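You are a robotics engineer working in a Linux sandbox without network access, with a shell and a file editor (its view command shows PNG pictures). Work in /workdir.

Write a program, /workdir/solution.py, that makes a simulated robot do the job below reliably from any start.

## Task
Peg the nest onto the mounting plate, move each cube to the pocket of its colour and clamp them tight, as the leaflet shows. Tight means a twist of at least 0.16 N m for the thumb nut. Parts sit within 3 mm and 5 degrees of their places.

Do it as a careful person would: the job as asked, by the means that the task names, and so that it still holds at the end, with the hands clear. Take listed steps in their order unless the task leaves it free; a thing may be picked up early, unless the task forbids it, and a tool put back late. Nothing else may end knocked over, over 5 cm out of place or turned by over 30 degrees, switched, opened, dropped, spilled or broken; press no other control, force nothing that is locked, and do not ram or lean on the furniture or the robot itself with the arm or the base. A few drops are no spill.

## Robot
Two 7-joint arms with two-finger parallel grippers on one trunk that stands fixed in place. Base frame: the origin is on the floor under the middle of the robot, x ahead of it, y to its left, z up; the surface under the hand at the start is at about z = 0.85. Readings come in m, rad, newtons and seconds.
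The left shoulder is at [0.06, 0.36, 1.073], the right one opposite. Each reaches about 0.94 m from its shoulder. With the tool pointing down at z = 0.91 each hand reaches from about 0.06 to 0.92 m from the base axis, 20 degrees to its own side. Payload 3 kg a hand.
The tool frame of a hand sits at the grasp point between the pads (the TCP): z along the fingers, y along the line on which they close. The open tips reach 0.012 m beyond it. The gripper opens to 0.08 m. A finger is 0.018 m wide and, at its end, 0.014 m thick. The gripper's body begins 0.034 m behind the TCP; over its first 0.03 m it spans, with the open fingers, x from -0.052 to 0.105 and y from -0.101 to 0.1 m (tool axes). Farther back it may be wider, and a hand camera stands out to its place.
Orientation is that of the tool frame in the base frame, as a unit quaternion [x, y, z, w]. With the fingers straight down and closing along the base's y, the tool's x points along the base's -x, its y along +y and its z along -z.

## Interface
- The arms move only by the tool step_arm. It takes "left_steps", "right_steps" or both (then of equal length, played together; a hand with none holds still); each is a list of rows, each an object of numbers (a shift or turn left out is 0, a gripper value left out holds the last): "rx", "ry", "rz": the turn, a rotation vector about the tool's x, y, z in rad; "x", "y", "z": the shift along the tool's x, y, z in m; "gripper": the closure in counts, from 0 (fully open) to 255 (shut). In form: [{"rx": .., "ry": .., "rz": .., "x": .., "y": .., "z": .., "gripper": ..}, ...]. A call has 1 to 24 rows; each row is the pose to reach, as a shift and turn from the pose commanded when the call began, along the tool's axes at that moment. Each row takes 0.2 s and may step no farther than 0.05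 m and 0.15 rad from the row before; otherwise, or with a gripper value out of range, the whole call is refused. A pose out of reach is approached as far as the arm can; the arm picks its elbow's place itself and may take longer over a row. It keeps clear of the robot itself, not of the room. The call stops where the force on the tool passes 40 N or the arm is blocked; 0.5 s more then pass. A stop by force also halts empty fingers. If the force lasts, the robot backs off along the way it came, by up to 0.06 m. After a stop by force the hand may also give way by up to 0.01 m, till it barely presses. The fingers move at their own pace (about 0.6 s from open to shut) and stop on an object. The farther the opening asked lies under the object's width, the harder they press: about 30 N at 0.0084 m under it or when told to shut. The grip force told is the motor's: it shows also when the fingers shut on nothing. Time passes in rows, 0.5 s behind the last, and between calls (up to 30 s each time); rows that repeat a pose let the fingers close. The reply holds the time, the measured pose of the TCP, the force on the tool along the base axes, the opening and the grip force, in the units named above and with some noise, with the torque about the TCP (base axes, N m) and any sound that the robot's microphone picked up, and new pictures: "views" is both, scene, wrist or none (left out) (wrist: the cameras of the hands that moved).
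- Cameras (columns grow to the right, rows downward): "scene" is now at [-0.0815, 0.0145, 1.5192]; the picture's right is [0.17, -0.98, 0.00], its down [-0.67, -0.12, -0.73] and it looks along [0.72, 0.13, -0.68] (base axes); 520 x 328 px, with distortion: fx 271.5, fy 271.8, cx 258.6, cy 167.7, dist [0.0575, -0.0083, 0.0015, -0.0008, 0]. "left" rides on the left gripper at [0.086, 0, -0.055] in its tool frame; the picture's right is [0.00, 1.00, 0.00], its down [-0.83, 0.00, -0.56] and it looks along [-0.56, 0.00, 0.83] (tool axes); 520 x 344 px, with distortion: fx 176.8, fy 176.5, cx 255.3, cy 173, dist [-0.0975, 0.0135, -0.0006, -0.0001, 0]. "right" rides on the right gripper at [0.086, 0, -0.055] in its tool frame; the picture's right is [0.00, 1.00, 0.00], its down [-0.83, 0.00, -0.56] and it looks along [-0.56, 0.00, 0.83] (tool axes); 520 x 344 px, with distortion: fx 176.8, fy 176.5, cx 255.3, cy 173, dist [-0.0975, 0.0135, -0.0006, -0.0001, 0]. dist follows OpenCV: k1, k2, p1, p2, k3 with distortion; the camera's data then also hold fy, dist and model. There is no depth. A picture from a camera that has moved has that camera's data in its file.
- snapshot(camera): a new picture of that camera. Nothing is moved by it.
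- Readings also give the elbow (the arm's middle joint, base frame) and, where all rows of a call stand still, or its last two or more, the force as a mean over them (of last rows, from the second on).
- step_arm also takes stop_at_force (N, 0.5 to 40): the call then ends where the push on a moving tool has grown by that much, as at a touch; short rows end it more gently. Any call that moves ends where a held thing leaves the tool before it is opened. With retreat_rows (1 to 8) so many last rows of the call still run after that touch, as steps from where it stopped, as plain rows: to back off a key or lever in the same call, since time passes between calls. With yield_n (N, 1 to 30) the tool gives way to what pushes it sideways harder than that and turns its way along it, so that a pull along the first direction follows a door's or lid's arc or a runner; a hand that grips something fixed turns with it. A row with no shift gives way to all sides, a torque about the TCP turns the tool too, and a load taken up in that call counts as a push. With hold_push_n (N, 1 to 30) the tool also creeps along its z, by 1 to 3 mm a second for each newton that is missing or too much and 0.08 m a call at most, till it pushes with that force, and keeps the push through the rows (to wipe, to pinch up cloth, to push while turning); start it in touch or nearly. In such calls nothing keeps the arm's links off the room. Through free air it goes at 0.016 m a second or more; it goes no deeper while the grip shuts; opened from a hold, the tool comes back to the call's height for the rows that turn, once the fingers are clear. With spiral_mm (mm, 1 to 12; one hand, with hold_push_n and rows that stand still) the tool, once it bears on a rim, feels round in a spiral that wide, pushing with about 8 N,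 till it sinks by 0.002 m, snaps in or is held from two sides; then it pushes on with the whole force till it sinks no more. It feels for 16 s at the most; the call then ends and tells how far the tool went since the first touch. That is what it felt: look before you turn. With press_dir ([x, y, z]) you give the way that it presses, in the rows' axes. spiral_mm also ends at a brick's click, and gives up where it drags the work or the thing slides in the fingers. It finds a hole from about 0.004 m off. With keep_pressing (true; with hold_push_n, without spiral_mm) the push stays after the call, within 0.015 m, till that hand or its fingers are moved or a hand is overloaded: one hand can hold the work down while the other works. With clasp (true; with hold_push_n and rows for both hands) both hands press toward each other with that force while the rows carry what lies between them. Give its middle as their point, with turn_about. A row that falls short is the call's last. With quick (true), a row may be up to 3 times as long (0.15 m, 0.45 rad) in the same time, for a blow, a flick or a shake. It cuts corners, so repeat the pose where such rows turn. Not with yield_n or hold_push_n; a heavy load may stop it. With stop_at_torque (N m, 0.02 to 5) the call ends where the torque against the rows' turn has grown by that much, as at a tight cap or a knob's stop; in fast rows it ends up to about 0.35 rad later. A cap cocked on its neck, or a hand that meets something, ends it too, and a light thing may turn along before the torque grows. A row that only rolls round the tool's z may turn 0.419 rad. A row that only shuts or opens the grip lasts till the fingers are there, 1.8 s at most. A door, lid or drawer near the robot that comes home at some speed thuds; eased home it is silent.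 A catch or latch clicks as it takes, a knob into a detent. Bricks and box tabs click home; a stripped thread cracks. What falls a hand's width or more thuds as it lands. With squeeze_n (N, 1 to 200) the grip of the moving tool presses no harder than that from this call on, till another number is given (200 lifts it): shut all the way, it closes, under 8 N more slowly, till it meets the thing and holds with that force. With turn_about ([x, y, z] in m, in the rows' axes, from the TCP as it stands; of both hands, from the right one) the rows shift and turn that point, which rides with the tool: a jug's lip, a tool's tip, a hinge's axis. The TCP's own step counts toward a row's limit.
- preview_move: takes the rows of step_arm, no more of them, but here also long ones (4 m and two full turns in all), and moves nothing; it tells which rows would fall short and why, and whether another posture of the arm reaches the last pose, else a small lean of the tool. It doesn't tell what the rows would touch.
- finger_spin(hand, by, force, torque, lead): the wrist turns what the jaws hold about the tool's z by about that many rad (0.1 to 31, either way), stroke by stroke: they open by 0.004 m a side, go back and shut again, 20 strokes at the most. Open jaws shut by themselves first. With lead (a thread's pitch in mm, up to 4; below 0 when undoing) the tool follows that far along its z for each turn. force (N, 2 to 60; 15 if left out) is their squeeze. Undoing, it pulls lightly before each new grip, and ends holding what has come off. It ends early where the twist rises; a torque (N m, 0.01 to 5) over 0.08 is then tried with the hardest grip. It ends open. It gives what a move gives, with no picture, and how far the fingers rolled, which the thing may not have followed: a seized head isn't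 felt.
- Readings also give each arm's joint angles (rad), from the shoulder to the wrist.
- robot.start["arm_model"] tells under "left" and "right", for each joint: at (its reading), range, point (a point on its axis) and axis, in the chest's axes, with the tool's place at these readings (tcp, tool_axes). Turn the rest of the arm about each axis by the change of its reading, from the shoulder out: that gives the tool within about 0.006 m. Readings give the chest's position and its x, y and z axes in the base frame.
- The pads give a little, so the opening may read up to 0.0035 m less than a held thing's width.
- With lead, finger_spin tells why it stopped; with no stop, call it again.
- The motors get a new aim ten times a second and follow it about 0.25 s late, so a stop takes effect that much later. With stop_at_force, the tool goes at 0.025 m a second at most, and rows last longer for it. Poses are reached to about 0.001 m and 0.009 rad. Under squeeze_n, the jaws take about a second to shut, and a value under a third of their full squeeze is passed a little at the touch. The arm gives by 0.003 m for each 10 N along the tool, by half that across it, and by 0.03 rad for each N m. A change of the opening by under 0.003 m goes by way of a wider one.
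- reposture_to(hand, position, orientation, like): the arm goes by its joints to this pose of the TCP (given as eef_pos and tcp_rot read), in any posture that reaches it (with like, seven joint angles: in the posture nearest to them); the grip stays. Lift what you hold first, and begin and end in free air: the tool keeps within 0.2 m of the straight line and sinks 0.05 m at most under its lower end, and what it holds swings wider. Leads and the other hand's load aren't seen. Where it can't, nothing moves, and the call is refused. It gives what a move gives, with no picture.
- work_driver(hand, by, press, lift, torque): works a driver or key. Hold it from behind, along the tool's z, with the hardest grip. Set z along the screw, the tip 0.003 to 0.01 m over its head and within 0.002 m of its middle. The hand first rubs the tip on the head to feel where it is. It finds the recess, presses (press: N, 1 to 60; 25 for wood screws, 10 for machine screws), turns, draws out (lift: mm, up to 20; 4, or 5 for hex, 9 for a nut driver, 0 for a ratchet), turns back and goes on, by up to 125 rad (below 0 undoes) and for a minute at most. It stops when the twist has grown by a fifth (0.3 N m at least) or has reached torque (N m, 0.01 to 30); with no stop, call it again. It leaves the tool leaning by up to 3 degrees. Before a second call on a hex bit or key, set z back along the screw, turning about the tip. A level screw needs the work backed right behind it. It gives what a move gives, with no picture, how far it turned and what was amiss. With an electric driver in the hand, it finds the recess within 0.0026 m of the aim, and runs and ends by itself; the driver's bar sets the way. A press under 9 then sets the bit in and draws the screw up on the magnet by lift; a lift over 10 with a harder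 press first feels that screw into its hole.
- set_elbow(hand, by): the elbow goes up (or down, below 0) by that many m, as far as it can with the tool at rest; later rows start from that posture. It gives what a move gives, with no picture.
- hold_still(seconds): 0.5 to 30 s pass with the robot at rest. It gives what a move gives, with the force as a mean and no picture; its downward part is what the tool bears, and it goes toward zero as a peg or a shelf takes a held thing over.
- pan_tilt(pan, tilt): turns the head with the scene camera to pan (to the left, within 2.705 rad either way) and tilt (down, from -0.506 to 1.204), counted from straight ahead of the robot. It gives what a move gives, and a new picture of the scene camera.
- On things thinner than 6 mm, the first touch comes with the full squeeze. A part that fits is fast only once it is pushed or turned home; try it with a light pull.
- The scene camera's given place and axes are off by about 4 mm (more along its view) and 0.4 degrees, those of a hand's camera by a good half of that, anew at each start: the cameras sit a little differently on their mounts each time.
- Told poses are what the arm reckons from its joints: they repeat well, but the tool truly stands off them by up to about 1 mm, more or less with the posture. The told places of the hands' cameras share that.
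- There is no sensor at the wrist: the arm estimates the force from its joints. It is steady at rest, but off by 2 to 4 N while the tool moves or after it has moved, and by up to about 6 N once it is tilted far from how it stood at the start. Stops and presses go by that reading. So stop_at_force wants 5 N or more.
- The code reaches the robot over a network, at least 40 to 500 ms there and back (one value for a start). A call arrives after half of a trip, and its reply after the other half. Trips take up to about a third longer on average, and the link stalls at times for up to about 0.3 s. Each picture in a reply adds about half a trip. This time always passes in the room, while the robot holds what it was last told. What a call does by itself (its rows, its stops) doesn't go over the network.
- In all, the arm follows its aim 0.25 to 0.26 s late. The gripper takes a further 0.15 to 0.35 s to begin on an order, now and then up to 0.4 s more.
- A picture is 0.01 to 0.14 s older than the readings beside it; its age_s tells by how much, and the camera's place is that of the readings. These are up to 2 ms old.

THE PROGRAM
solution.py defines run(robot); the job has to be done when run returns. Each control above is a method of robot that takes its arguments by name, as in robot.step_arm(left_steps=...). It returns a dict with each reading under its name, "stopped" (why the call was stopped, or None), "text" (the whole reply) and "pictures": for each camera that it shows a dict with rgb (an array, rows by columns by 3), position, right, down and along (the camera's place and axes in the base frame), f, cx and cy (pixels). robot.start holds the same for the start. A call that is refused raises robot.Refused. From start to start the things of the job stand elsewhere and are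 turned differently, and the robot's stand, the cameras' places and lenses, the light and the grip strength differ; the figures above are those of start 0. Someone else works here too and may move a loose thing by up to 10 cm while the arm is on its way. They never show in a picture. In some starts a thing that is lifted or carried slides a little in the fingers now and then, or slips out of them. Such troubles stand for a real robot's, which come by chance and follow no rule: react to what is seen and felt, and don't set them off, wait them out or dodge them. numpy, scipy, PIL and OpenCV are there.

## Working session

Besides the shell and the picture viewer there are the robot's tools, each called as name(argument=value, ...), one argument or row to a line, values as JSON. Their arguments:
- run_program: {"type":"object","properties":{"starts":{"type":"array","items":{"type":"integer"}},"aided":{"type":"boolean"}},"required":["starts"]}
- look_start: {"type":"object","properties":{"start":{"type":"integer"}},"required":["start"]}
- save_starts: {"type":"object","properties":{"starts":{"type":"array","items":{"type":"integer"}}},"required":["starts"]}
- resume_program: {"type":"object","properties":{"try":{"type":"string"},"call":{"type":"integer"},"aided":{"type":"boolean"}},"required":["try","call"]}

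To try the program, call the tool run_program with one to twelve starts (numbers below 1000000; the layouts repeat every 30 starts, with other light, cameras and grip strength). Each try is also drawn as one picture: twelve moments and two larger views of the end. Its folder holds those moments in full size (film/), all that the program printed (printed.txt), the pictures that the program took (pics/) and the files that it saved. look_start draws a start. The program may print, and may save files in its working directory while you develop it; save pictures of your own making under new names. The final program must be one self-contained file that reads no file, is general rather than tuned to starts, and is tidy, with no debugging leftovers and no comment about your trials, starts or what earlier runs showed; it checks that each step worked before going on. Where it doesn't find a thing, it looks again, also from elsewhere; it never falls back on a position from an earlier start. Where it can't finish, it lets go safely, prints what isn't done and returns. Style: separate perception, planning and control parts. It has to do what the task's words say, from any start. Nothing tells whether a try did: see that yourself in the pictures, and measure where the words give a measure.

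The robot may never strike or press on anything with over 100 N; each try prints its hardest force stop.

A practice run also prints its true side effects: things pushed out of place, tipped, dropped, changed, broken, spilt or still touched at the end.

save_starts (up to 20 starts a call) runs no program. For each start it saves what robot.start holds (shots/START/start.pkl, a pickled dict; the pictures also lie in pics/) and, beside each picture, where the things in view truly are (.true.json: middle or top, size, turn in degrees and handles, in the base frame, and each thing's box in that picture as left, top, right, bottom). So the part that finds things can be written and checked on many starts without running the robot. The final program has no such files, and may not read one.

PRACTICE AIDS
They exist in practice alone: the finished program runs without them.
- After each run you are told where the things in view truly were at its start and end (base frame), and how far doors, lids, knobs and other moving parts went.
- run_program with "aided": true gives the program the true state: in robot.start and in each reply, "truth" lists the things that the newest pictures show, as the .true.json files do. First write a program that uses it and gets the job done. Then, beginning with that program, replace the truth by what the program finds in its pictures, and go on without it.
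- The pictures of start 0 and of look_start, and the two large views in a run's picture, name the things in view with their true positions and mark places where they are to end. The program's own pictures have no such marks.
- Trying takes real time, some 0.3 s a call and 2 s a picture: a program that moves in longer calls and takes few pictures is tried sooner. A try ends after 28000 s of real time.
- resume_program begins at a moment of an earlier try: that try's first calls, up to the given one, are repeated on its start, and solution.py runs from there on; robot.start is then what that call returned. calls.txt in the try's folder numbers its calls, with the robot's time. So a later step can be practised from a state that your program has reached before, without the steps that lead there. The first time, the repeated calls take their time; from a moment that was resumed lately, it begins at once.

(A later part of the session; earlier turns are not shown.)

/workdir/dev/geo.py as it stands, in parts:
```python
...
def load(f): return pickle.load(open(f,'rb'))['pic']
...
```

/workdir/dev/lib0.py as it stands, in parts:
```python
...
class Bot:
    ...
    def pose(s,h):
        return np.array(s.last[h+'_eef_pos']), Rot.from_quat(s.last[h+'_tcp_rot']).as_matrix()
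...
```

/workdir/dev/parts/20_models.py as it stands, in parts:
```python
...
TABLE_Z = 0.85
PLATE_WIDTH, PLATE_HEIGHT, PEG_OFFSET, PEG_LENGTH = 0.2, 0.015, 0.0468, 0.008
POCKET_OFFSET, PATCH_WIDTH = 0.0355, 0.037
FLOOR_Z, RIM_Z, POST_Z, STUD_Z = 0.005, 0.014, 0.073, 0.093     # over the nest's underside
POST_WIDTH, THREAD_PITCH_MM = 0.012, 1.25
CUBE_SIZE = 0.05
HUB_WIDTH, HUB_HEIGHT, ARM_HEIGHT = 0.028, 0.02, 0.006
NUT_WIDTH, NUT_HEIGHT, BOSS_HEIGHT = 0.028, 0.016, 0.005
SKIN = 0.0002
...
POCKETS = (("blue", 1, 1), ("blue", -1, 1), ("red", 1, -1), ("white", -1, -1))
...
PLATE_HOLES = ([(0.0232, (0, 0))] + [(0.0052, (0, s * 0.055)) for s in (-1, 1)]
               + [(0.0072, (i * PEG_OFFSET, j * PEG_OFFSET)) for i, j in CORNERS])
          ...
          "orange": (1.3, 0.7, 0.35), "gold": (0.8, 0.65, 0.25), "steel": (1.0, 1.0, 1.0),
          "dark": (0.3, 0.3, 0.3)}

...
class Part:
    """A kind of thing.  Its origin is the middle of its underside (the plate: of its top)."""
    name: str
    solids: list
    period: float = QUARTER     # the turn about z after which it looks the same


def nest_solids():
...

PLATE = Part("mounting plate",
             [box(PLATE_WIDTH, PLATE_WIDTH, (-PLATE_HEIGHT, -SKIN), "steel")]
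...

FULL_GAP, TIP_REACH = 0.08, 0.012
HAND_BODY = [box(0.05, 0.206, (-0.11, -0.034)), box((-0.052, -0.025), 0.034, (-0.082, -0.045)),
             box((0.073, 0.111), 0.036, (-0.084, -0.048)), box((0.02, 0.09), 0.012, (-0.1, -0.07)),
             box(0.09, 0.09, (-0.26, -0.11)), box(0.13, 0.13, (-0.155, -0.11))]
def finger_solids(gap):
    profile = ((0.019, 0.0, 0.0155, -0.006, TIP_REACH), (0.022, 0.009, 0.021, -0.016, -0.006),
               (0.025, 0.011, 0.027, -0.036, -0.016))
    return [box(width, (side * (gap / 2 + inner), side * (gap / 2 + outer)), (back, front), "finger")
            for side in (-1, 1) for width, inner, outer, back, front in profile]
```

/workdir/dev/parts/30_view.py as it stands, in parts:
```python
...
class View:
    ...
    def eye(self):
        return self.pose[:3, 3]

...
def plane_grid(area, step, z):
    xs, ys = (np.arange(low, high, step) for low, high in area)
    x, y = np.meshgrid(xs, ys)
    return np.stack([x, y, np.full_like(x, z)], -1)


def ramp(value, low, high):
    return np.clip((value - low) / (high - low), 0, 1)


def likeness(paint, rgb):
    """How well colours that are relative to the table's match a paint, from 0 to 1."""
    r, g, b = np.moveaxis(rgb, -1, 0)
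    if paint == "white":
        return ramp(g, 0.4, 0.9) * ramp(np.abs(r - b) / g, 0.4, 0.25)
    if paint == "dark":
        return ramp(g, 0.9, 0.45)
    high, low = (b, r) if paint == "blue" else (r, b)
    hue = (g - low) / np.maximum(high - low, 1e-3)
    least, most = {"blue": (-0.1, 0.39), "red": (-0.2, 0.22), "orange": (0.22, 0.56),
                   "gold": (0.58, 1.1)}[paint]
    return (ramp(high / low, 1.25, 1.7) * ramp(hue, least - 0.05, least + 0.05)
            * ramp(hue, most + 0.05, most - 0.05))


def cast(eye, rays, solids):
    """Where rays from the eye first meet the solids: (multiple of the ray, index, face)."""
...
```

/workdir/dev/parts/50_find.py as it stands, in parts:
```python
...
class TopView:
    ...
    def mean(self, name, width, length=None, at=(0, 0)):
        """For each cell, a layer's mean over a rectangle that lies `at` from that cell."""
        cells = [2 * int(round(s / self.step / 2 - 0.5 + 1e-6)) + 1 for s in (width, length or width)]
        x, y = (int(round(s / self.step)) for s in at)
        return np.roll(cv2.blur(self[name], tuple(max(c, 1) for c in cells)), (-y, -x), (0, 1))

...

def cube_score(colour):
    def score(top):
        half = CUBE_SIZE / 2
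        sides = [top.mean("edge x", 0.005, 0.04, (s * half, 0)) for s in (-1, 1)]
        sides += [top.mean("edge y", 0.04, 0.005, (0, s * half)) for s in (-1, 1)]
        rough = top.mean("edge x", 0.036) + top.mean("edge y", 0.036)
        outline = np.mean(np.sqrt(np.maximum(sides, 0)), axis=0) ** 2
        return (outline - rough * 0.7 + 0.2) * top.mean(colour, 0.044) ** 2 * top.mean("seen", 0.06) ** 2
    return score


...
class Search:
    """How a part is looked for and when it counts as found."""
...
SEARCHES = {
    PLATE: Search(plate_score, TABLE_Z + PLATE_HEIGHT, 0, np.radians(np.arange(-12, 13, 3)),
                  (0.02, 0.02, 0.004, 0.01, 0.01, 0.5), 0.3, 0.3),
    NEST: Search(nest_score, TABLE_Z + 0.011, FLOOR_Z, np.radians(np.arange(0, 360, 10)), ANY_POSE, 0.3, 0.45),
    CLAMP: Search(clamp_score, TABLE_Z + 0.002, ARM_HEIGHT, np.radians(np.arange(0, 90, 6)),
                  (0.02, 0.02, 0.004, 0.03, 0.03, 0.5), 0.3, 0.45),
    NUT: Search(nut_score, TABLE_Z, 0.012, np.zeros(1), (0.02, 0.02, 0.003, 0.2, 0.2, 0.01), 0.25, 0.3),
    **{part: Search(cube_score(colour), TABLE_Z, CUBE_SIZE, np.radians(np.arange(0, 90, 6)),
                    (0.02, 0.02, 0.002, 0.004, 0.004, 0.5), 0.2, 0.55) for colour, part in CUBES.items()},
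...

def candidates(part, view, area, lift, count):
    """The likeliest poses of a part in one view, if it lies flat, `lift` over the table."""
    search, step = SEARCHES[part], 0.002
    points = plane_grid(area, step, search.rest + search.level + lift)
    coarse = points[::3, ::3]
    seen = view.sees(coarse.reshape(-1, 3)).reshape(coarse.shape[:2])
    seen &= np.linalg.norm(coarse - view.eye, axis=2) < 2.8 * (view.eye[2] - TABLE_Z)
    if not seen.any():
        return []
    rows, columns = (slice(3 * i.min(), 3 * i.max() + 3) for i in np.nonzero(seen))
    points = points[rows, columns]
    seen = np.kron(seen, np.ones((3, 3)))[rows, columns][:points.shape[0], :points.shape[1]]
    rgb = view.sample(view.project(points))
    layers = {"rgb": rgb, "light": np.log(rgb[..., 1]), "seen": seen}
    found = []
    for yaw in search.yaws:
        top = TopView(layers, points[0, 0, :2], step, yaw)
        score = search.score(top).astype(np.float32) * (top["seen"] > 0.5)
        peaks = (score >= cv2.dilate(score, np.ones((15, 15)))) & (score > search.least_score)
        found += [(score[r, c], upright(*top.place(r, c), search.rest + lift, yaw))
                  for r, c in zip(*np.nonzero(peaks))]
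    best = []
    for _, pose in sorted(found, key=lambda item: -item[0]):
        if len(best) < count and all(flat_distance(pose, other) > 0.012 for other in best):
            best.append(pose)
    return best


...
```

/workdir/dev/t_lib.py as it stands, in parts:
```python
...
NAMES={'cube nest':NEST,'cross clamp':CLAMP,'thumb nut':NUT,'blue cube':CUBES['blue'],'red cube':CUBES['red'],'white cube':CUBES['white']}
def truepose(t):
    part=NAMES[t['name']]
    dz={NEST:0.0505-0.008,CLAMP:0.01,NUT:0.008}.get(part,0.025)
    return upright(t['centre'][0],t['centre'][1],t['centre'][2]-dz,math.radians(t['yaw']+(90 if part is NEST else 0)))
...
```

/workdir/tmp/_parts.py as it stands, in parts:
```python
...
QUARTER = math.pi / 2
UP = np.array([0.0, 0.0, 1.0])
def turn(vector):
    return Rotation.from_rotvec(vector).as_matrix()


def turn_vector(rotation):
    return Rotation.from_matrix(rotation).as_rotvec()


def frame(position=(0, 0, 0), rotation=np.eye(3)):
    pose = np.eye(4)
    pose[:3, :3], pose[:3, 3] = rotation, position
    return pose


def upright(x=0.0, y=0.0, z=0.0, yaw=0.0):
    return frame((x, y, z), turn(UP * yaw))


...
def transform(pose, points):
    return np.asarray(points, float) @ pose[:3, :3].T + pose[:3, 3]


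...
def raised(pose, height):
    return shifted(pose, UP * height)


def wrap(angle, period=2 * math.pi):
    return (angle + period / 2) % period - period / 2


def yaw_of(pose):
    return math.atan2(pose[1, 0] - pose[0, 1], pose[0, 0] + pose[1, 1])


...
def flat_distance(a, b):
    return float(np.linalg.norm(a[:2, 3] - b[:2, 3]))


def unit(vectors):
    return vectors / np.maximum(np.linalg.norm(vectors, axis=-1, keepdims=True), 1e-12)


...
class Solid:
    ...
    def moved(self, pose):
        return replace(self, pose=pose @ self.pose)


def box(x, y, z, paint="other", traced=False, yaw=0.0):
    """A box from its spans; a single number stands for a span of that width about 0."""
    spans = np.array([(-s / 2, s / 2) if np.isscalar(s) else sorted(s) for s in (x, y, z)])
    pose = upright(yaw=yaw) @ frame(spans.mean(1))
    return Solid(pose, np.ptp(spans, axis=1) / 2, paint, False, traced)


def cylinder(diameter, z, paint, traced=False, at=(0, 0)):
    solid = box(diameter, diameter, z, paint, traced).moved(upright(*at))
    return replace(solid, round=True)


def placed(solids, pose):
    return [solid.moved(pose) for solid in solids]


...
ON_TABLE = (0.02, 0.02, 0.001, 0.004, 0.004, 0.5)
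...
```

View /workdir/tmp/a.png

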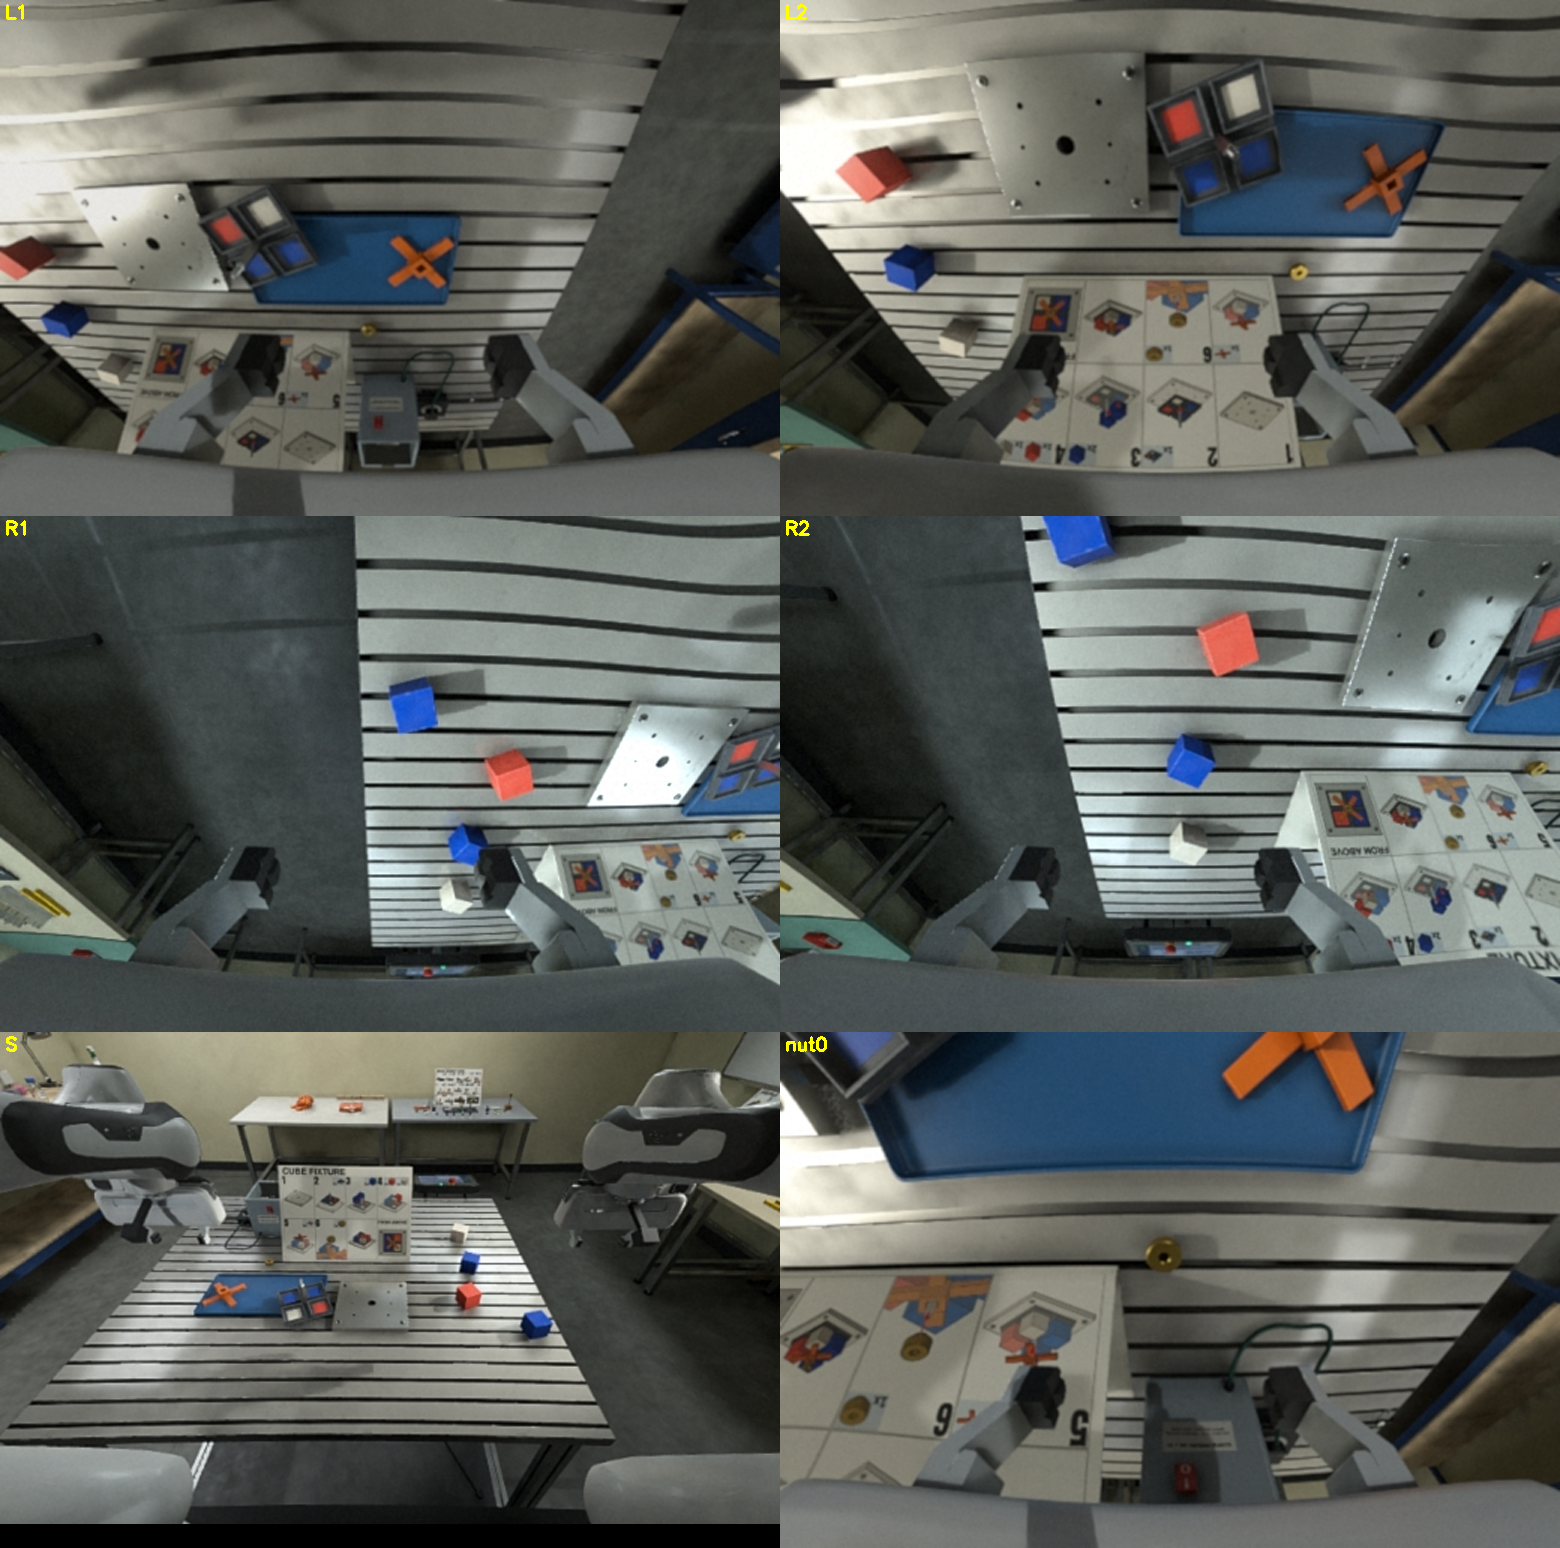

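```bash
cd /workdir && python3 - <<'E'
import re
p='dev/parts/20_models.py'
s=open(p).read()
s=s.replace('''    solids: list
    period: float = QUARTER     # the turn about z after which it looks the same
''','''    solids: list                # what it looks like
    hull: list                  # the room that it takes
    period: float = QUARTER     # the turn about z after which it looks the same
''')
a=s.index('PLATE = Part(');b=s.index('FULL_GAP')
s=s[:a]+'''def solid_part(name, body, marks=(), period=QUARTER):
    return Part(name, body + list(marks), body, period)


PLATE = solid_part("mounting plate", [box(PLATE_WIDTH, PLATE_WIDTH, (-PLATE_HEIGHT, -SKIN), "steel")],
                   [cylinder(d, (-SKIN, 0), "dark", True, at) for d, at in PLATE_HOLES], math.pi)
NEST = Part("nest", nest_solids(),
            [box(0.132, 0.132, (-PEG_LENGTH, RIM_Z)),
             box(POST_WIDTH, POST_WIDTH, (RIM_Z, STUD_Z), yaw=QUARTER / 2)], 2 * math.pi)
CUBES = {colour: solid_part(colour + " cube", [box(CUBE_SIZE, CUBE_SIZE, (0, CUBE_SIZE), colour, True)])
         for colour in ("blue", "red", "white")}
CLAMP = solid_part("cross clamp",
                   [box(0.12, 0.016, (0, ARM_HEIGHT), "orange", True, k * QUARTER) for k in range(2)]
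                   + [box(HUB_WIDTH, HUB_WIDTH, (0, HUB_HEIGHT), "orange", True)],
                   [box(0.0128, 0.0128, (HUB_HEIGHT, HUB_HEIGHT + SKIN), "dark", True)])
NUT = solid_part("thumb nut",
                 [cylinder(NUT_WIDTH, (BOSS_HEIGHT, NUT_HEIGHT), "gold", True),
                  cylinder(0.014, (0, BOSS_HEIGHT), "gold")],
                 [cylinder(0.009, (NUT_HEIGHT, NUT_HEIGHT + SKIN), "dark", True)])
TRAY = solid_part("tray",
                  [box(0.17, 0.34, (0, 0.004), "tray")]
                  + [box((s * 0.08, s * 0.085), 0.34, (0, 0.014), "tray", True) for s in (-1, 1)]
                  + [box(0.17, (s * 0.165, s * 0.17), (0, 0.014), "tray", True) for s in (-1, 1)], period=math.pi)

TABLE = box(3.0, 3.0, (TABLE_Z - 0.1, TABLE_Z))
# The leaflet's stand and the screw feeder behind the plate, in the plate's frame.
BACKDROP = [box((0, side * 0.012), 0.43, (-0.29, 0.004)).moved(frame((0.31, 0.09, 0.25), turn((0, side * 0.35, 0))))
            for side in (-1, 1)] + [box((0.34, 0.56), (0.28, 0.5), (-PLATE_HEIGHT, 0.15))]

'''+s[b:]
s=s.replace('''"dark": (0.3, 0.3, 0.3)}''','''"dark": (0.3, 0.3, 0.3), "tray": (0.3, 0.55, 0.85)}''')
open(p,'w').write(s)

p='dev/parts/30_view.py'
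s=open(p).read()
s=s.replace('''    high, low = (b, r) if paint == "blue" else (r, b)''','''    high, low = (b, r) if paint in ("blue", "tray") else (r, b)''')
s=s.replace('''{"blue": (-0.1, 0.39), "red": (-0.2, 0.22), "orange": (0.22, 0.56),
                   "gold": (0.58, 1.1)}''','''{"blue": (-0.1, 0.39), "tray": (0.3, 0.8), "red": (-0.2, 0.22),
                   "orange": (0.22, 0.56), "gold": (0.58, 1.1)}''')
open(p,'w').write(s)

p='dev/parts/50_find.py'
s=open(p).read()
s=s.replace('''def cube_score(colour):''','''def tray_score(top):
    return 2 * top.mean("tray", 0.17, 0.34) - top.mean("tray", 0.21, 0.38)


def cube_score(colour):''')
s=s.replace('''    **{part: Search(cube_score''','''    TRAY: Search(tray_score, TABLE_Z, 0.008, np.radians(np.arange(0, 180, 10)), ON_TABLE, 0.3, 0.15),
    **{part: Search(cube_score''')
s=s.replace('''def candidates(part, view, area, lift, count):''','''def candidates(part, view, area, lift, count, screens):''')
s=s.replace('''    seen &= np.linalg.norm(coarse - view.eye, axis=2) < 2.8 * (view.eye[2] - TABLE_Z)
''','''    seen &= np.linalg.norm(coarse - view.eye, axis=2) < 2.8 * (view.eye[2] - TABLE_Z)
    seen &= cast(view.eye, coarse.reshape(-1, 3) - view.eye, screens)[0].reshape(seen.shape) > 1
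''')
s=s.replace('candidates(part, view, area, lift, count):\n            if all','candidates(part, view, area, lift, count, others):\n            if all')
open(p,'w').write(s)
E
cat > dev/parts/60_plan.py <<'E'
# --------------------------------------------------------------------------
# Planning
# --------------------------------------------------------------------------

TOOL_DOWN = frame(rotation=np.diag([-1.0, 1.0, -1.0]))
VIEW_CENTRE = 0.072             # how far beyond the TCP a hand camera's axis meets the tool's
HAND_CAMERA = np.array([0.086, 0.0, -0.055])
WRIST_BACK, WRIST_ASIDE, WRIST_REACH, ROLL_RANGE = 0.207, 0.088, 0.712, math.radians(148)
TRAVEL_ROOM, GRASP_ROOM = 0.018, 0.0015
LEANS = (0.2, 0.35, 0.5, 0.62, 0.74, 0.86, 0.98)


def backed_off(tool, distance):
    return tool @ frame((0, 0, -distance))


def clearance(solids, obstacles):
    """The least gap between two sets of solids along their separating axes; below 0 they overlap."""
    if not obstacles:
        return np.inf
    a, b = (np.array([s.pose for s in group]) for group in (solids, obstacles))
    half_a, half_b = (np.array([s.half for s in group]) for group in (solids, obstacles))
    axes_a, axes_b = np.broadcast_arrays(a[:, None, :3, :3].swapaxes(2, 3), b[None, :, :3, :3].swapaxes(2, 3))
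    crossed = np.cross(axes_a[:, :, :, None], axes_b[:, :, None]).reshape(len(a), len(b), 9, 3)
    axes = unit(np.concatenate([axes_a, axes_b, crossed], axis=2))
    apart = np.abs(axes @ (b[None, :, :3, 3] - a[:, None, :3, 3])[..., None])
    for own, half, group, shape in ((axes_a, half_a, solids, (-1, 1, 1, 1)), (axes_b, half_b, obstacles, (-1, 1, 1))):
        spans = np.abs(axes @ own.swapaxes(2, 3)) * half.reshape(shape[:-1] + (3,))
        flat = np.where(np.reshape([s.round for s in group], shape),
                        np.hypot(spans[..., :1], spans[..., 1:2]), spans[..., :1] + spans[..., 1:2])
        apart -= flat + spans[..., 2:]
    return float(np.where(np.linalg.norm(axes, axis=3) > 0.5, apart[..., 0], -1).max(2).min())


@dataclass(frozen=True)
class Arm:
    """What an arm reaches and the room that it takes."""
    side: str
    sign: int

    @property
    def shoulder(self):
        return np.array([0.06, 0.36 * self.sign, 1.073])

    def post(self, x, aside, z):
        """The tool pointing down on this arm's own side."""
        return upright(x, aside * self.sign, z) @ TOOL_DOWN

    def _wrist(self, tool):
        """The way from the shoulder to the wrist, and from there out to the tool's axis."""
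        axis = tool[:3, 2]
        offset = tool[:3, 3] - WRIST_BACK * axis - self.shoulder
        outward = unit(offset - axis * (offset @ axis))
        return offset - WRIST_ASIDE * outward, outward

    def slack(self, tool):
        return WRIST_REACH - np.linalg.norm(self._wrist(tool)[0])

    def azimuth(self, pose):
        x, y, _ = pose[:3, 3] - self.shoulder
        return math.atan2(y, x)

    def roll(self, tool):
        """The last joint's angle from the middle of its range."""
        outward = self._wrist(tool)[1]
        return wrap(math.atan2(outward @ tool[:3, 1], -outward @ tool[:3, 0]) * -1 + self.sign * QUARTER / 2)

    def reaches(self, *tools):
        return all(self.slack(tool) > 0 and abs(self.roll(tool)) < ROLL_RANGE for tool in tools)

    def solids(self, tool, gap):
        """The fingers, the hand and the forearm."""
        offset = self._wrist(tool)[0]
        slope = math.asin(offset[2] / np.linalg.norm(offset))
        wrist = upright(*(self.shoulder + offset), math.atan2(offset[1], offset[0])) @ frame(rotation=turn((0, -slope, 0)))
        return placed(finger_solids(gap) + HAND_BODY, tool) + [box((-0.25, 0.05), 0.18, 0.115).moved(wrist)]

    def path(self, start, goal, step=0.04):
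        """Poses along a straight line, turning the way round that the last joint allows."""
        swing = self.roll(goal) + self.azimuth(goal) - self.roll(start) - self.azimuth(start)
        lean = turn_vector(turn(-UP * swing) @ goal[:3, :3] @ start[:3, :3].T)
        shift = goal[:3, 3] - start[:3, 3]
        count = math.ceil(max(np.linalg.norm(shift) / step, (abs(swing) + np.linalg.norm(lean)) / 0.14, 1))
        return [frame(start[:3, 3] + shift * t, turn(UP * swing * t) @ turn(lean * t) @ start[:3, :3])
                for t in np.arange(1, count + 1) / count]


ARMS = (Arm("left", 1), Arm("right", -1))


def route(arm, start, goal, gap, load, obstacles):
    """Poses up, across and down, no higher than the hand and its load (in the tool's frame) need."""
    for height in np.arange(min(start[2, 3], goal[2, 3]), 1.3, 0.012):
        a, b = (raised(end, max(height - end[2, 3], 0)) for end in (start, goal))
        across = arm.path(a, b, 0.03)
        if all(clearance(arm.solids(tool, gap) + placed(load, tool), obstacles) > TRAVEL_ROOM
               for tool in [a, b] + across):
            up, down = (arm.path(*ends, 0.025) if ends[0][2, 3] != ends[1][2, 3] else [] for ends in ((start, a), (b, goal)))
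            return up + across + down
    return None


def viewpoint(arm, target, yaw, distance, obstacles, pitch=0.0):
    """A free pose from which the hand camera sees a point, leaning back as far as the reach needs."""
    sight = unit(np.array([0, 0, VIEW_CENTRE]) - HAND_CAMERA)
    spot = frame(target)
    heading = upright(yaw=arm.azimuth(spot))
    for lean, farther in itertools.product(np.arange(0, 1.0, 0.1), (0, 0.03, 0.06, 0.1)):
        tool = (spot @ heading @ frame(rotation=turn((0, -lean, 0)) @ turn(UP * yaw)) @ TOOL_DOWN
                @ frame(rotation=turn((0, pitch, 0))) @ frame(-HAND_CAMERA - sight * (distance + farther)))
        if arm.reaches(tool) and clearance(arm.solids(tool, FULL_GAP), obstacles) > TRAVEL_ROOM:
            return tool
    return None


@dataclass(frozen=True)
class Grip:
    """How a part is taken: the TCP on its axis, the pads on faces that lie `width` apart."""
    width: float
    heights: tuple      # of the TCP over the part's origin, the best first
    yaws: np.ndarray
    openings: tuple     # the widest first


GRIPS = {
    NEST: Grip(POST_WIDTH, (0.065,), QUARTER * (np.arange(4) + 0.5), (0.05, 0.03)),
    CLAMP: Grip(HUB_WIDTH, (0.021, 0.024), QUARTER * np.arange(4), (0.06, 0.044)),
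    NUT: Grip(NUT_WIDTH, (0.016, 0.019), QUARTER * np.arange(16) / 4, (0.056, 0.044, 0.036)),
    **{part: Grip(CUBE_SIZE, (0.043,), QUARTER * np.arange(4), (FULL_GAP, 0.068, 0.058)) for part in CUBES.values()},
}


@dataclass(frozen=True)
class Grasp:
    arm: Arm
    hold: np.ndarray    # the tool in the part's frame
    opening: float
    cost: float


def grasps(arm, part, pose, obstacles, lean=0.0):
    """The ways in which an arm can take a part, with the tool leaning about the pads' axis."""
    grip, below = GRIPS[part], [TABLE] + placed(part.hull, pose)
    for yaw, side in itertools.product(grip.yaws, (-1, 1) if lean else (0,)):
        options = []
        for (rank, height), opening in itertools.product(enumerate(grip.heights), grip.openings):
            hold = upright(z=height, yaw=yaw) @ TOOL_DOWN @ frame(rotation=turn((0, side * lean, 0)))
            tool = pose @ hold
            stations = [tool, backed_off(tool, 0.025), backed_off(tool, VIEW_CENTRE), raised(tool, 0.03)]
            if arm.reaches(*stations) and clearance(arm.solids(tool, opening), below) > GRASP_ROOM:
                room = min(clearance(arm.solids(station, opening), obstacles) for station in stations)
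                if room > GRASP_ROOM:
                    cost = 0.01 / min(room, (opening - grip.width) / 2, 0.015) + 0.5 * rank + strain(arm, tool)
                    options.append(Grasp(arm, hold, opening, cost))
        if options:
            yield min(options, key=lambda grasp: grasp.cost)


def strain(arm, tool):
    """How unwelcome a pose is: the last joint far from its middle, the arm near its full stretch."""
    return 0.15 * arm.roll(tool) ** 2 + float(ramp(arm.slack(tool), 0.05, 0))


def alike(part, pose):
    """The poses in which a part is as good as in this one."""
    period = QUARTER / 4 if part is NUT else part.period
    return [pose @ upright(yaw=yaw) for yaw in np.arange(0, 2 * math.pi - 1e-6, period)]


def landings(arm, part, hold, goals, height, obstacles):
    """The goals at which an arm can set a held part down from a height, each with its cost."""
    gap = GRIPS[part].width + 0.006
    for goal in goals:
        tool = goal @ hold
        if arm.reaches(tool, raised(tool, height)):
            room = min(clearance(arm.solids(raised(tool, up), gap), obstacles) for up in (0, 0.02, height))
            if room > 0:
                yield strain(arm, tool) + 0.004 / (min(room, 0.01) + 0.004), goal


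@dataclass(frozen=True)
class Transfer:
    grasp: Grasp
    goal: np.ndarray
    final: bool         # False where the part is only brought within better reach


def plan_transfer(part, pose, seat, height, obstacles):
    """The best way to take a part to its seat, or else to a free spot from which that is possible."""
    fit_in = [(grasp.cost + cost, Transfer(grasp, goal, True))
              for arm in ARMS for grasp in grasps(arm, part, pose, obstacles)
              for cost, goal in landings(arm, part, grasp.hold, alike(part, seat), height, obstacles)]
    if fit_in:
        return min(fit_in, key=lambda option: option[0])[1]
    return plan_relay(part, pose, seat, obstacles)


def plan_relay(part, pose, seat, obstacles):
    finisher = max(ARMS, key=lambda arm: arm.slack(seat @ TOOL_DOWN))
    spots = free_spots(part, obstacles, finisher, pose)
    for lean in (0.0,) + LEANS:
        options = sorted((g for arm in ARMS for g in grasps(arm, part, pose, obstacles, lean)), key=lambda g: g.cost)
        for grasp, spot in itertools.product(options, spots):
            yaw = yaw_of(pose) + grasp.arm.azimuth(spot) - grasp.arm.azimuth(pose)
            goals = [spot @ upright(yaw=yaw + extra) for extra in (0, 0.4, -0.4)]
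            for _, goal in landings(grasp.arm, part, grasp.hold, goals, 0.04, obstacles):
                if grasp.arm.slack(goal @ grasp.hold) > 0.02:
                    return Transfer(grasp, goal, False)
    return None


def free_spots(part, obstacles, arm, near):
    """Places on the table with room to take a part again, well within an arm's reach, nearest first."""
    plate = next(solid.pose for solid in obstacles if solid.paint == "steel")
    spots = [upright(*point) for point in
             plane_grid(((plate[0, 3] - 0.24, plate[0, 3] + 0.16), (plate[1, 3] - 0.42, plate[1, 3] + 0.5)),
                        0.03, SEARCHES[part].rest).reshape(-1, 3)]
    radius = max(np.linalg.norm(solid.half[:2]) for solid in part.hull)
    room = [cylinder(2 * radius + 0.07, (-0.01, 0.1), "other")]
    free = [spot for spot in spots if arm.slack(raised(spot, 0.1) @ TOOL_DOWN) > 0.05
            and flat_distance(spot, near) > 0.05 and clearance(placed(room, spot), obstacles) > 0]
    return sorted(free, key=lambda spot: flat_distance(spot, near))


E
cat > dev/t_plan.py <<'E'
from t_lib import *
import json
for s in range(30):
    T={}
    for c in ('scene','left','right'):
        for t in json.load(open(f'shots/{s}/pics/000_{c}.true.json'))['things']:
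            T[(t['name'],tuple(t.get('centre',())))]=t
    T=list(T.values())
    tray=[t for t in T if 'tray' in t['name']][0]['centre']
    plate=upright(tray[0]-0.05,tray[1]-0.31,0.865)
    things=[[NAMES[t['name']],truepose(t)] for t in T if t['name'] in NAMES]
    fixed=placed(PLATE.hull+BACKDROP,plate)+placed(TRAY.hull,upright(tray[0],tray[1],0.85))
    steps=[(NEST,plate,0.04)]+[(CUBES[c],plate@upright(i*POCKET_OFFSET,j*POCKET_OFFSET,FLOOR_Z),0.07) for c,i,j in POCKETS]+[(CLAMP,plate@upright(0,0,0.055,QUARTER/2),0.06),(NUT,plate@upright(0,0,STUD_Z),0.03)]
    done=set();o=[];t0=time.time()
    for part,seat,h in steps:
        k=min((k for k,t in enumerate(things) if t[0] is part and k not in done),key=lambda k:things[k][1][0,3])
        if part is NUT and things[k][1][2,3]<0.849: things[k][1]=raised(things[k][1],0.003)
        for _ in range(3):
            obs=fixed+[x for n,t in enumerate(things) if n!=k for x in placed(t[0].hull,t[1])]
            tr=plan_transfer(part,things[k][1],seat,h,obs)
            if tr is None: o.append(part.name+' NONE'); things[k][1]=seat;break
            g=tr.grasp; lean=math.degrees(math.acos(-g.hold[2,2]))
            o.append(f"{part.name.split()[0 if 'cube' in part.name else -1][:2]}:{g.arm.side[0]}{g.cost:.1f}"+('' if tr.final else f"[{lean:.0f}>{tr.goal[0,3]:.2f},{tr.goal[1,3]:.2f}]"))
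            things[k][1]=tr.goal
            if tr.final: break
        done.add(k)
    print(s,f'{time.time()-t0:.0f}s',' '.join(o))
E
python3 - <<'E'
import sys; sys.path.insert(0,'/workdir/dev')
from t_lib import *
for arm in ARMS:
    for yaw in (0,1,-1):
        T=upright(0.6,0.36*arm.sign,1.0,yaw)@TOOL_DOWN
        print(arm.side,yaw,math.degrees(arm.roll(T)),arm.slack(T))
print([ (s.pose[:3,3], transform(s.pose,[[0,0,-s.half[2]],[0,0,s.half[2]]])) for s in BACKDROP])
E
python3 dev/t_plan.py
```

```text
left 0 45.0 0.24055541152750504
left 1 102.29577951308232 0.24055541152750504
left -1 -12.295779513082323 0.24055541152750504
right 0 -45.0 0.24055541152750504
right 1 12.295779513082323 0.24055541152750504
right -1 -102.29577951308232 0.24055541152750504
[(array([0.35, 0.09, 0.11]), array([[ 0.4 ,  0.09, -0.02],
       [ 0.3 ,  0.09,  0.25]])), (array([0.27, 0.09, 0.11]), array([[ 0.22,  0.09, -0.02],
       [ 0.32,  0.09,  0.25]])), (array([0.45, 0.39, 0.07]), array([[ 0.45,  0.39, -0.01],
       [ 0.45,  0.39,  0.15]]))]
0 2s ne:l0.8 bl:r1.1 bl:r1.2 re:r1.6[20>0.54,-0.19] re:r0.7 wh:l0.7[0>0.54,-0.13] wh:l0.7[0>0.54,-0.19] wh:l0.7[0>0.48,-0.19] cl:l1.2 nu:l1.6
1 2s ne:l0.8 bl:r0.7 bl:r1.9[11>0.58,-0.16] bl:l0.7 re:r0.7 wh:r1.4[0>0.61,-0.13] wh:l0.7[0>0.55,-0.13] wh:l0.7[0>0.55,-0.19] cl:l1.1 nu:l0.7
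2 3s ne:l1.1 bl:l1.2 bl:r0.7 red cube NONE wh:r1.3[0>0.66,-0.08] wh:r0.7[0>0.60,-0.08] wh:r0.7[0>0.60,-0.14] cl:l1.1 nu:l0.8
3 3s ne:r0.8 bl:r0.7 bl:r0.8 re:r0.7 wh:r1.7[36>0.78,-0.35] wh:r0.7[0>0.78,-0.41] wh:r0.7[0>0.78,-0.47] cl:l1.1 nu:l0.8Traceback (most recent call last):
  File "/workdir/dev/t_plan.py", line 22, in <module>
    g=tr.grasp; lean=math.degrees(math.acos(-g.hold[2,2]))
                                  ~~~~~~~~~^^^^^^^^^^^^^^
ValueError: math domain error
```

```bash
cd /workdir && python3 - <<'E'
p='dev/parts/60_plan.py'
s=open(p).read()
s=s.replace('Grip(CUBE_SIZE, (0.043,)','Grip(CUBE_SIZE, (0.045,)')
s=s.replace('math.radians(148)','math.radians(153)')
s=s.replace('''wrap(math.atan2(outward @ tool[:3, 1], -outward @ tool[:3, 0]) * -1 + self.sign * QUARTER / 2)''','''wrap(math.atan2(-outward @ tool[:3, 1], -outward @ tool[:3, 0]) + self.sign * QUARTER / 2)''')
a=s.index('def strain(');b=s.index('def alike(')
s=s[:a]+'''def strain(arm, tool):
    """How unwelcome a pose is: the last joint far from its middle, the arm stretched or across the body."""
    across = ramp(-arm.sign * arm.azimuth(tool), 0.5, 1.0)
    return float(0.15 * arm.roll(tool) ** 2 + ramp(arm.slack(tool), 0.05, 0) + across)


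'''+s[b:]
a=s.index('@dataclass(frozen=True)\nclass Transfer')
s=s[:a]+'''@dataclass(frozen=True)
class Transfer:
    grasp: Grasp
    goal: np.ndarray
    cost: float
    final: bool         # False where the part is only set down on a better spot


def plan_fitting(part, pose, seat, height, obstacles):
    """The best way to take a part straight to its seat, with the tool upright; None if there is none."""
    options = [Transfer(grasp, goal, grasp.cost + cost, True)
               for arm in ARMS for grasp in grasps(arm, part, pose, obstacles)
               for cost, goal in landings(arm, part, grasp.hold, alike(part, seat), height, obstacles)]
    return min(options, key=lambda option: option.cost, default=None)


def plan_relay(part, pose, spots, obstacles):
    """The way with the least lean to take a part to the first possible one of some spots."""
    for lean in (0.0,) + LEANS:
        options = sorted((g for arm in ARMS for g in grasps(arm, part, pose, obstacles, lean)), key=lambda g: g.cost)
        for grasp, spot in itertools.product(options, spots):
            yaw = yaw_of(pose) + grasp.arm.azimuth(spot) - grasp.arm.azimuth(pose)
            goals = [spot @ upright(yaw=yaw + extra) for extra in (0, 0.4, -0.4)]
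            for _, goal in landings(grasp.arm, part, grasp.hold, goals, 0.04, obstacles):
                if grasp.arm.slack(goal @ grasp.hold) > 0.02:
                    return Transfer(grasp, goal, grasp.cost + 5 * (1 + lean), False)
    return None


def free_spots(part, pose, plate, seat, obstacles):
    """Roomy places on the table from which an arm gets a part to its seat, the nearest first."""
    x, y, _ = plate[:3, 3]
    grid = plane_grid(((x - 0.24, x + 0.16), (y - 0.42, y + 0.5)), 0.03, SEARCHES[part].rest)
    arms = [arm for arm in ARMS if arm.slack(raised(seat, 0.12) @ TOOL_DOWN) > 0.005]
    radius = max(np.linalg.norm(solid.half[:2]) for solid in part.hull)
    room = [cylinder(2 * radius + 0.07, (-0.01, 0.1), "other")]
    spots = [upright(*point) for point in grid.reshape(-1, 3)]
    spots = [spot for spot in spots if any(arm.slack(raised(spot, 0.1) @ TOOL_DOWN) > 0.05 for arm in arms)
             and flat_distance(spot, pose) > 0.05 and clearance(placed(room, spot), obstacles) > 0]
    return sorted(spots, key=lambda spot: flat_distance(spot, pose))


'''
open(p,'w').write(s)
p='dev/t_plan.py'
s=open(p).read()
s=s.replace("tr=plan_transfer(part,things[k][1],seat,h,obs)","tr=plan_fitting(part,things[k][1],seat,h,obs) or plan_relay(part,things[k][1],free_spots(part,things[k][1],plate,seat,obs),obs)")
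s=s.replace("math.acos(-g.hold[2,2])","math.acos(min(1,-g.hold[2,2]))")
open(p,'w').write(s)
E
python3 dev/t_plan.py
```

```text
0 2s ne:l0.8 bl:r1.1 bl:r1.2 re:r1.6[20>0.78,-0.22] re:r0.7 wh:r0.8 cl:l1.2 nu:l1.6
1 3s ne:l0.8 bl:r0.7 bl:r1.9[11>0.76,-0.37] bl:r0.7 re:r0.7 wh:r1.4 cl:l1.1 nu:l0.7
2 2s ne:l1.1 bl:l1.9 bl:r0.7 red cube NONE wh:r1.3 cl:l1.1 nu:l0.8
3 2s ne:l0.7 bl:r0.7 bl:r0.8 re:r0.7 wh:r1.7[36>0.78,-0.35] wh:r0.7 cl:l1.1 nu:l0.8
4 2s ne:l0.7 bl:r0.7 bl:r0.8 re:r0.7 wh:r1.2 cl:l1.1 nu:l0.8[11>0.52,0.38] nu:l0.7
5 1s ne:l0.7 bl:r0.7 bl:r1.5 re:r0.8 wh:r1.8[20>0.76,-0.19] wh:r0.7 cl:l1.1 nu:l2.2
6 2s ne:l0.8 bl:r0.7 bl:r0.7 re:r0.7 white cube NONE cl:l1.1 nu:l1.1[11>0.52,0.38] nu:l0.7
7 2s ne:r1.0 bl:r0.8 bl:r1.7[20>0.76,-0.36] bl:r0.7 re:r0.7 white cube NONE cl:l1.1 nu:l0.8
8 2s ne:l1.0 bl:r0.7 bl:r0.7 re:r0.7 wh:r0.7 cl:l1.1 nu:l0.7
9 2s ne:l0.7 bl:r0.7 bl:r0.7 re:r0.8 wh:r0.7 cl:l1.1 nu:l0.9
10 1s ne:l0.7 bl:r0.7 bl:r0.7 red cube NONE wh:r0.7 cl:l1.1 nu:l0.8
11 2s ne:l0.7 bl:r0.7 bl:r1.5[29>0.78,-0.37] bl:r0.7 re:r0.9 wh:r0.7 cl:l1.1 nu:l0.7
12 2s ne:l0.7 bl:r0.7 bl:r1.6[20>0.76,-0.26] bl:r0.7 re:r0.7 wh:r1.6[42>0.76,-0.44] wh:r0.7 cl:l1.1 nu:l1.1
13 1s ne:l0.7 bl:r0.7 bl:l1.2[11>0.70,-0.13] bl:r0.7 re:r0.7 wh:r0.7 cl:l1.1 nu:l0.9
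14 1s ne:l0.9 bl:r1.4[0>0.62,-0.13] bl:l1.1 bl:r1.6[42>0.80,-0.31] bl:r0.7 re:r0.7 wh:r0.7 cl:l1.1 nu:l1.5
15 1s ne:l0.8 bl:r0.9[0>0.66,-0.08] bl:l0.9 bl:r1.6[20>0.78,-0.26] bl:r0.7 re:r0.9[11>0.78,-0.17] re:r0.7 wh:r0.7 cl:l1.1 nu:l2.0
16 1s ne:l0.7 bl:r0.7 bl:r1.6[42>0.76,-0.26] bl:r0.7 re:r0.7 wh:r0.7 cl:l1.1 nu:l0.7
17 2s ne:r1.1 bl:r0.7 bl:r2.8[36>0.78,-0.34] bl:r0.9 re:r0.7 wh:r1.7[11>0.78,-0.43] wh:r0.7 cl:l1.1 nu:l0.7
18 2s ne:l0.7 bl:r0.7 bl:r0.7 re:r0.7 wh:r0.7 cl:l1.1 nu:l0.7
19 2s ne:l1.4 bl:r0.7 bl:r1.8[20>0.80,-0.32] bl:r0.7 red cube NONE wh:r0.7 cl:l1.1 nu:l0.7
20 2s ne:l1.3 bl:r0.7 blue cube NONE re:r0.7 wh:r0.9 cl:l1.1 nu:l0.7
21 1s ne:l0.7 bl:r0.7 bl:r1.3 re:r0.7 wh:r0.7 cl:l1.1 nu:l0.8
22 1s ne:l0.7 bl:r3.6[29>0.78,-0.31] bl:r0.7 bl:r1.5[11>0.78,-0.40] bl:r0.9 re:r0.7 wh:r0.7 cl:l1.1 nu:l1.6
23 3s ne:l0.7 bl:r1.7[20>0.78,-0.44] bl:r0.7 blue cube NONE re:r0.8 wh:r1.6 cl:l1.1 nu:l2.4
24 3s ne:l0.8 bl:r0.9[0>0.53,-0.21] bl:l1.4 bl:r1.1[11>0.80,-0.33] bl:r0.7 re:r0.7 wh:r1.2 cl:l1.1 nu:l0.7
25 3s ne:l0.7 bl:r0.7 bl:r0.7 re:r0.7 wh:r1.7[11>0.78,-0.42] wh:r0.7 cl:l1.1 nu:l2.0
26 4s ne:l0.8 bl:r0.7[0>0.54,-0.20] bl:l1.4 blue cube NONE re:r0.7 wh:r0.7 cl:l1.1 nu:l0.7
27 2s ne:l0.8 bl:r0.7 bl:r0.9[11>0.76,-0.47] bl:r0.7 re:r0.7 wh:r1.9[29>0.76,-0.29] wh:r0.7 cl:l1.1 nu:l0.7
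28 3s ne:r0.9 bl:r0.7 bl:r1.2 re:r0.7 wh:r0.8 cl:l1.1 nu:l0.7
29 4s ne:l1.1 bl:r0.7 bl:r0.7 re:r1.5[20>0.78,-0.42] re:r0.7 wh:r0.7 cl:l1.1 nu:l0.7
```

```bash
cd /workdir && cat > tmp/why.py <<'E'
import sys; sys.path.insert(0,'/workdir/dev')
from t_lib import *
arm=ARMS[1]
for nm,(x,y,yaw) in {'6':(0.97,-0.25,156),'19':(0.98,-0.39,22),'20':(0.98,-0.32,-89),'26':(0.96,-0.14,-179),'23':(0.92,-0.24,-6)}.items():
    pose=upright(x,y,0.85,math.radians(yaw)); print(nm)
    for yw in QUARTER*np.arange(4):
        for side in(-1,1):
            o=[]
            for lean in (0.5,0.62,0.74,0.86,0.98,1.1):
                tool=pose@upright(z=0.045,yaw=yw)@TOOL_DOWN@frame(rotation=turn((0,side*lean,0)))
                if arm.slack(tool)>-0.02:
                    S=arm.solids(tool,0.08)
                    c=[clearance([s],[TABLE]+placed(CUBES['red'].hull,pose)) for s in S]
                    o.append(f'{lean}: s{arm.slack(tool)*1000:.0f} r{math.degrees(arm.roll(tool)):.0f} c{min(c)*1000:.0f}#{np.argmin(c)} w{c[-1]*1000:.0f}')
            if o: print('  ',round(math.degrees(wrap(yw+math.radians(yaw)))),side,' | '.join(o))
E
python3 tmp/why.py; python3 - <<'E'
import pickle
d=pickle.load(open('/workdir/shots/0/start.pkl','rb'))
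import pprint; pprint.pprint(d['arm_model']['right'],width=200)
E
```

```text
6
   156 1 0.74: s-18 r89 c13#6 w95 | 0.86: s-10 r84 c12#6 w75 | 0.98: s-5 r77 c10#6 w58 | 1.1: s-1 r68 c9#6 w44
   -24 -1 0.74: s-18 r-91 c6#8 w95 | 0.86: s-10 r-96 c-8#8 w75 | 0.98: s-5 r-103 c-20#8 w58 | 1.1: s-1 r-112 c-32#8 w44
19
   22 -1 0.74: s-16 r-8 c6#8 w88 | 0.86: s-9 r-3 c-8#8 w67 | 0.98: s-4 r4 c-20#8 w48 | 1.1: s-2 r14 c-32#8 w33
   -158 1 0.74: s-16 r172 c13#6 w88 | 0.86: s-9 r177 c12#6 w67 | 0.98: s-4 r-176 c10#6 w48 | 1.1: s-2 r-166 c9#6 w33
20
   1 -1 0.62: s-20 r-47 c15#3 w101 | 0.74: s-9 r-47 c6#8 w76 | 0.86: s-3 r-48 c-8#8 w49 | 0.98: s-1 r-49 c-20#8 w21 | 1.1: s-3 r-50 c-32#8 w-7
   -179 1 0.62: s-20 r133 c15#0 w101 | 0.74: s-9 r133 c13#6 w76 | 0.86: s-3 r132 c12#6 w49 | 0.98: s-1 r131 c10#6 w21 | 1.1: s-3 r130 c-7#12 w-7
26
   -179 1 0.74: s-17 r115 c13#6 w80 | 0.86: s-10 r111 c12#6 w55 | 0.98: s-7 r105 c10#6 w32 | 1.1: s-7 r96 c9#6 w12
   1 -1 0.74: s-17 r-65 c6#8 w80 | 0.86: s-10 r-69 c-8#8 w55 | 0.98: s-7 r-75 c-20#8 w32 | 1.1: s-7 r-84 c-32#8 w12
23
   -6 -1 0.5: s17 r-63 c15#3 w100 | 0.62: s30 r-65 c15#0 w104 | 0.74: s41 r-68 c6#8 w80 | 0.86: s47 r-72 c-8#8 w56 | 0.98: s50 r-78 c-20#8 w33 | 1.1: s50 r-88 c-32#8 w15
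   174 1 0.5: s17 r117 c15#0 w100 | 0.62: s30 r115 c15#3 w104 | 0.74: s41 r112 c13#6 w80 | 0.86: s47 r108 c12#6 w56 | 0.98: s50 r102 c10#6 w33 | 1.1: s50 r92 c9#6 w15
{'at': [0.26843, 0.10001, 0.08762, 1.87204, -0.00942, 1.16972, 0.35936],
 'axis': [[0.0, 0.0, 1.0], [-0.2653, 0.9642, 0.0], [0.0963, 0.0265, 0.995], [-0.3482, 0.9374, 0.0087], [0.8619, 0.3238, -0.3903], [-0.3517, 0.9361, 0.0], [0.0001, 0.0001, -1.0]],
 'point': [[0.06, -0.36, 0.0], [0.06, -0.36, 0.0], [0.0904, -0.3516, 0.3144], [0.1674, -0.323, 0.3062], [0.5287, -0.188, 0.2323], [0.5287, -0.188, 0.2323], [0.6111, -0.1571, 0.1253]],
 'range': [[-2.86234, 2.86234], [-1.72788, 1.72788], [-2.86234, 2.86234], [0.10472, 3.03687], [-2.86234, 2.86234], [-0.57596, 3.12414], [-3.64774, 2.07694]],
 'slides': [False, False, False, False, False, False, False],
 'tcp': [0.6111, -0.1571, 0.0253],
 'tool_axes': [[-1.0, 0.0, -0.0001], [0.0, 1.0, 0.0001], [0.0001, 0.0001, -1.0]]}
```

```bash
cd /workdir && cat > tmp/why.py <<'E'
import sys,json; sys.path.insert(0,'/workdir/dev')
from t_lib import *
arm=ARMS[1]
for s in range(30):
    T={}
    for c in ('scene','left','right'):
        for t in json.load(open(f'shots/{s}/pics/000_{c}.true.json'))['things']:
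            T[(t['name'],tuple(t.get('centre',())))]=t
    for t in T.values():
        if t['name'].endswith(' cube') and np.hypot(t['centre'][0]-0.06,t['centre'][1]+0.36)>0.875:
            pose=truepose(t); o=[]
            for yw in QUARTER*np.arange(4):
              for side in(-1,1):
                best=None
                for lean in np.arange(0.4,1.1,0.04):
                    tool=pose@upright(z=0.045,yaw=yw)@frame((0.019*side,0,0))@TOOL_DOWN@frame(rotation=turn((0,side*lean,0)))
                    if arm.slack(tool)>-0.01 and clearance(arm.solids(tool,0.08),[TABLE]+placed(CUBES['red'].hull,pose))>0.005:
                        if best is None or arm.slack(tool)>best[0]: best=(arm.slack(tool),lean,math.degrees(arm.roll(tool)))
                if best: o.append(f'side{side} s{best[0]*1000:.0f} lean{best[1]:.2f} r{best[2]:.0f}')
            print(s,t['name'],t['centre'][:2],t['yaw'],f"{np.linalg.norm(np.array(t['centre'])-arm.shoulder):.3f}",' | '.join(o))
E
python3 tmp/why.py
```

```text
3 white cube [0.951, -0.354] -16.0 0.913 side-1 s34 lean0.72 r-71 | side1 s46 lean1.08 r88
6 white cube [0.97, -0.251] 156.0 0.938 side1 s14 lean1.08 r69 | side-1 s-4 lean0.72 r-91
7 white cube [0.944, -0.352] -77.0 0.906 side-1 s42 lean0.72 r-25 | side1 s53 lean1.04 r170
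12 white cube [0.961, -0.436] 81.0 0.926 side1 s34 lean0.96 r125 | side-1 s24 lean0.72 r-52
14 blue cube [0.94, -0.367] -48.0 0.902 side-1 s8 lean0.72 r-109 | side-1 s17 lean0.72 r14 | side1 s24 lean1.08 r55 | side1 s34 lean1.08 r-148
16 blue cube [0.959, -0.326] 26.0 0.921 side-1 s20 lean0.72 r-8 | side1 s36 lean1.08 r-166
19 red cube [0.985, -0.394] 22.0 0.947 side-1 s-6 lean0.72 r-8 | side1 s10 lean1.08 r-167
20 blue cube [0.983, -0.315] -89.0 0.945 side-1 s5 lean0.72 r-48 | side1 s14 lean0.96 r131
26 blue cube [0.958, -0.142] -179.0 0.945 side1 s14 lean1.04 r100 | side-1 s2 lean0.72 r-65
27 white cube [0.934, -0.275] 32.0 0.900 side-1 s39 lean0.72 r-5 | side1 s55 lean1.08 r-163
```

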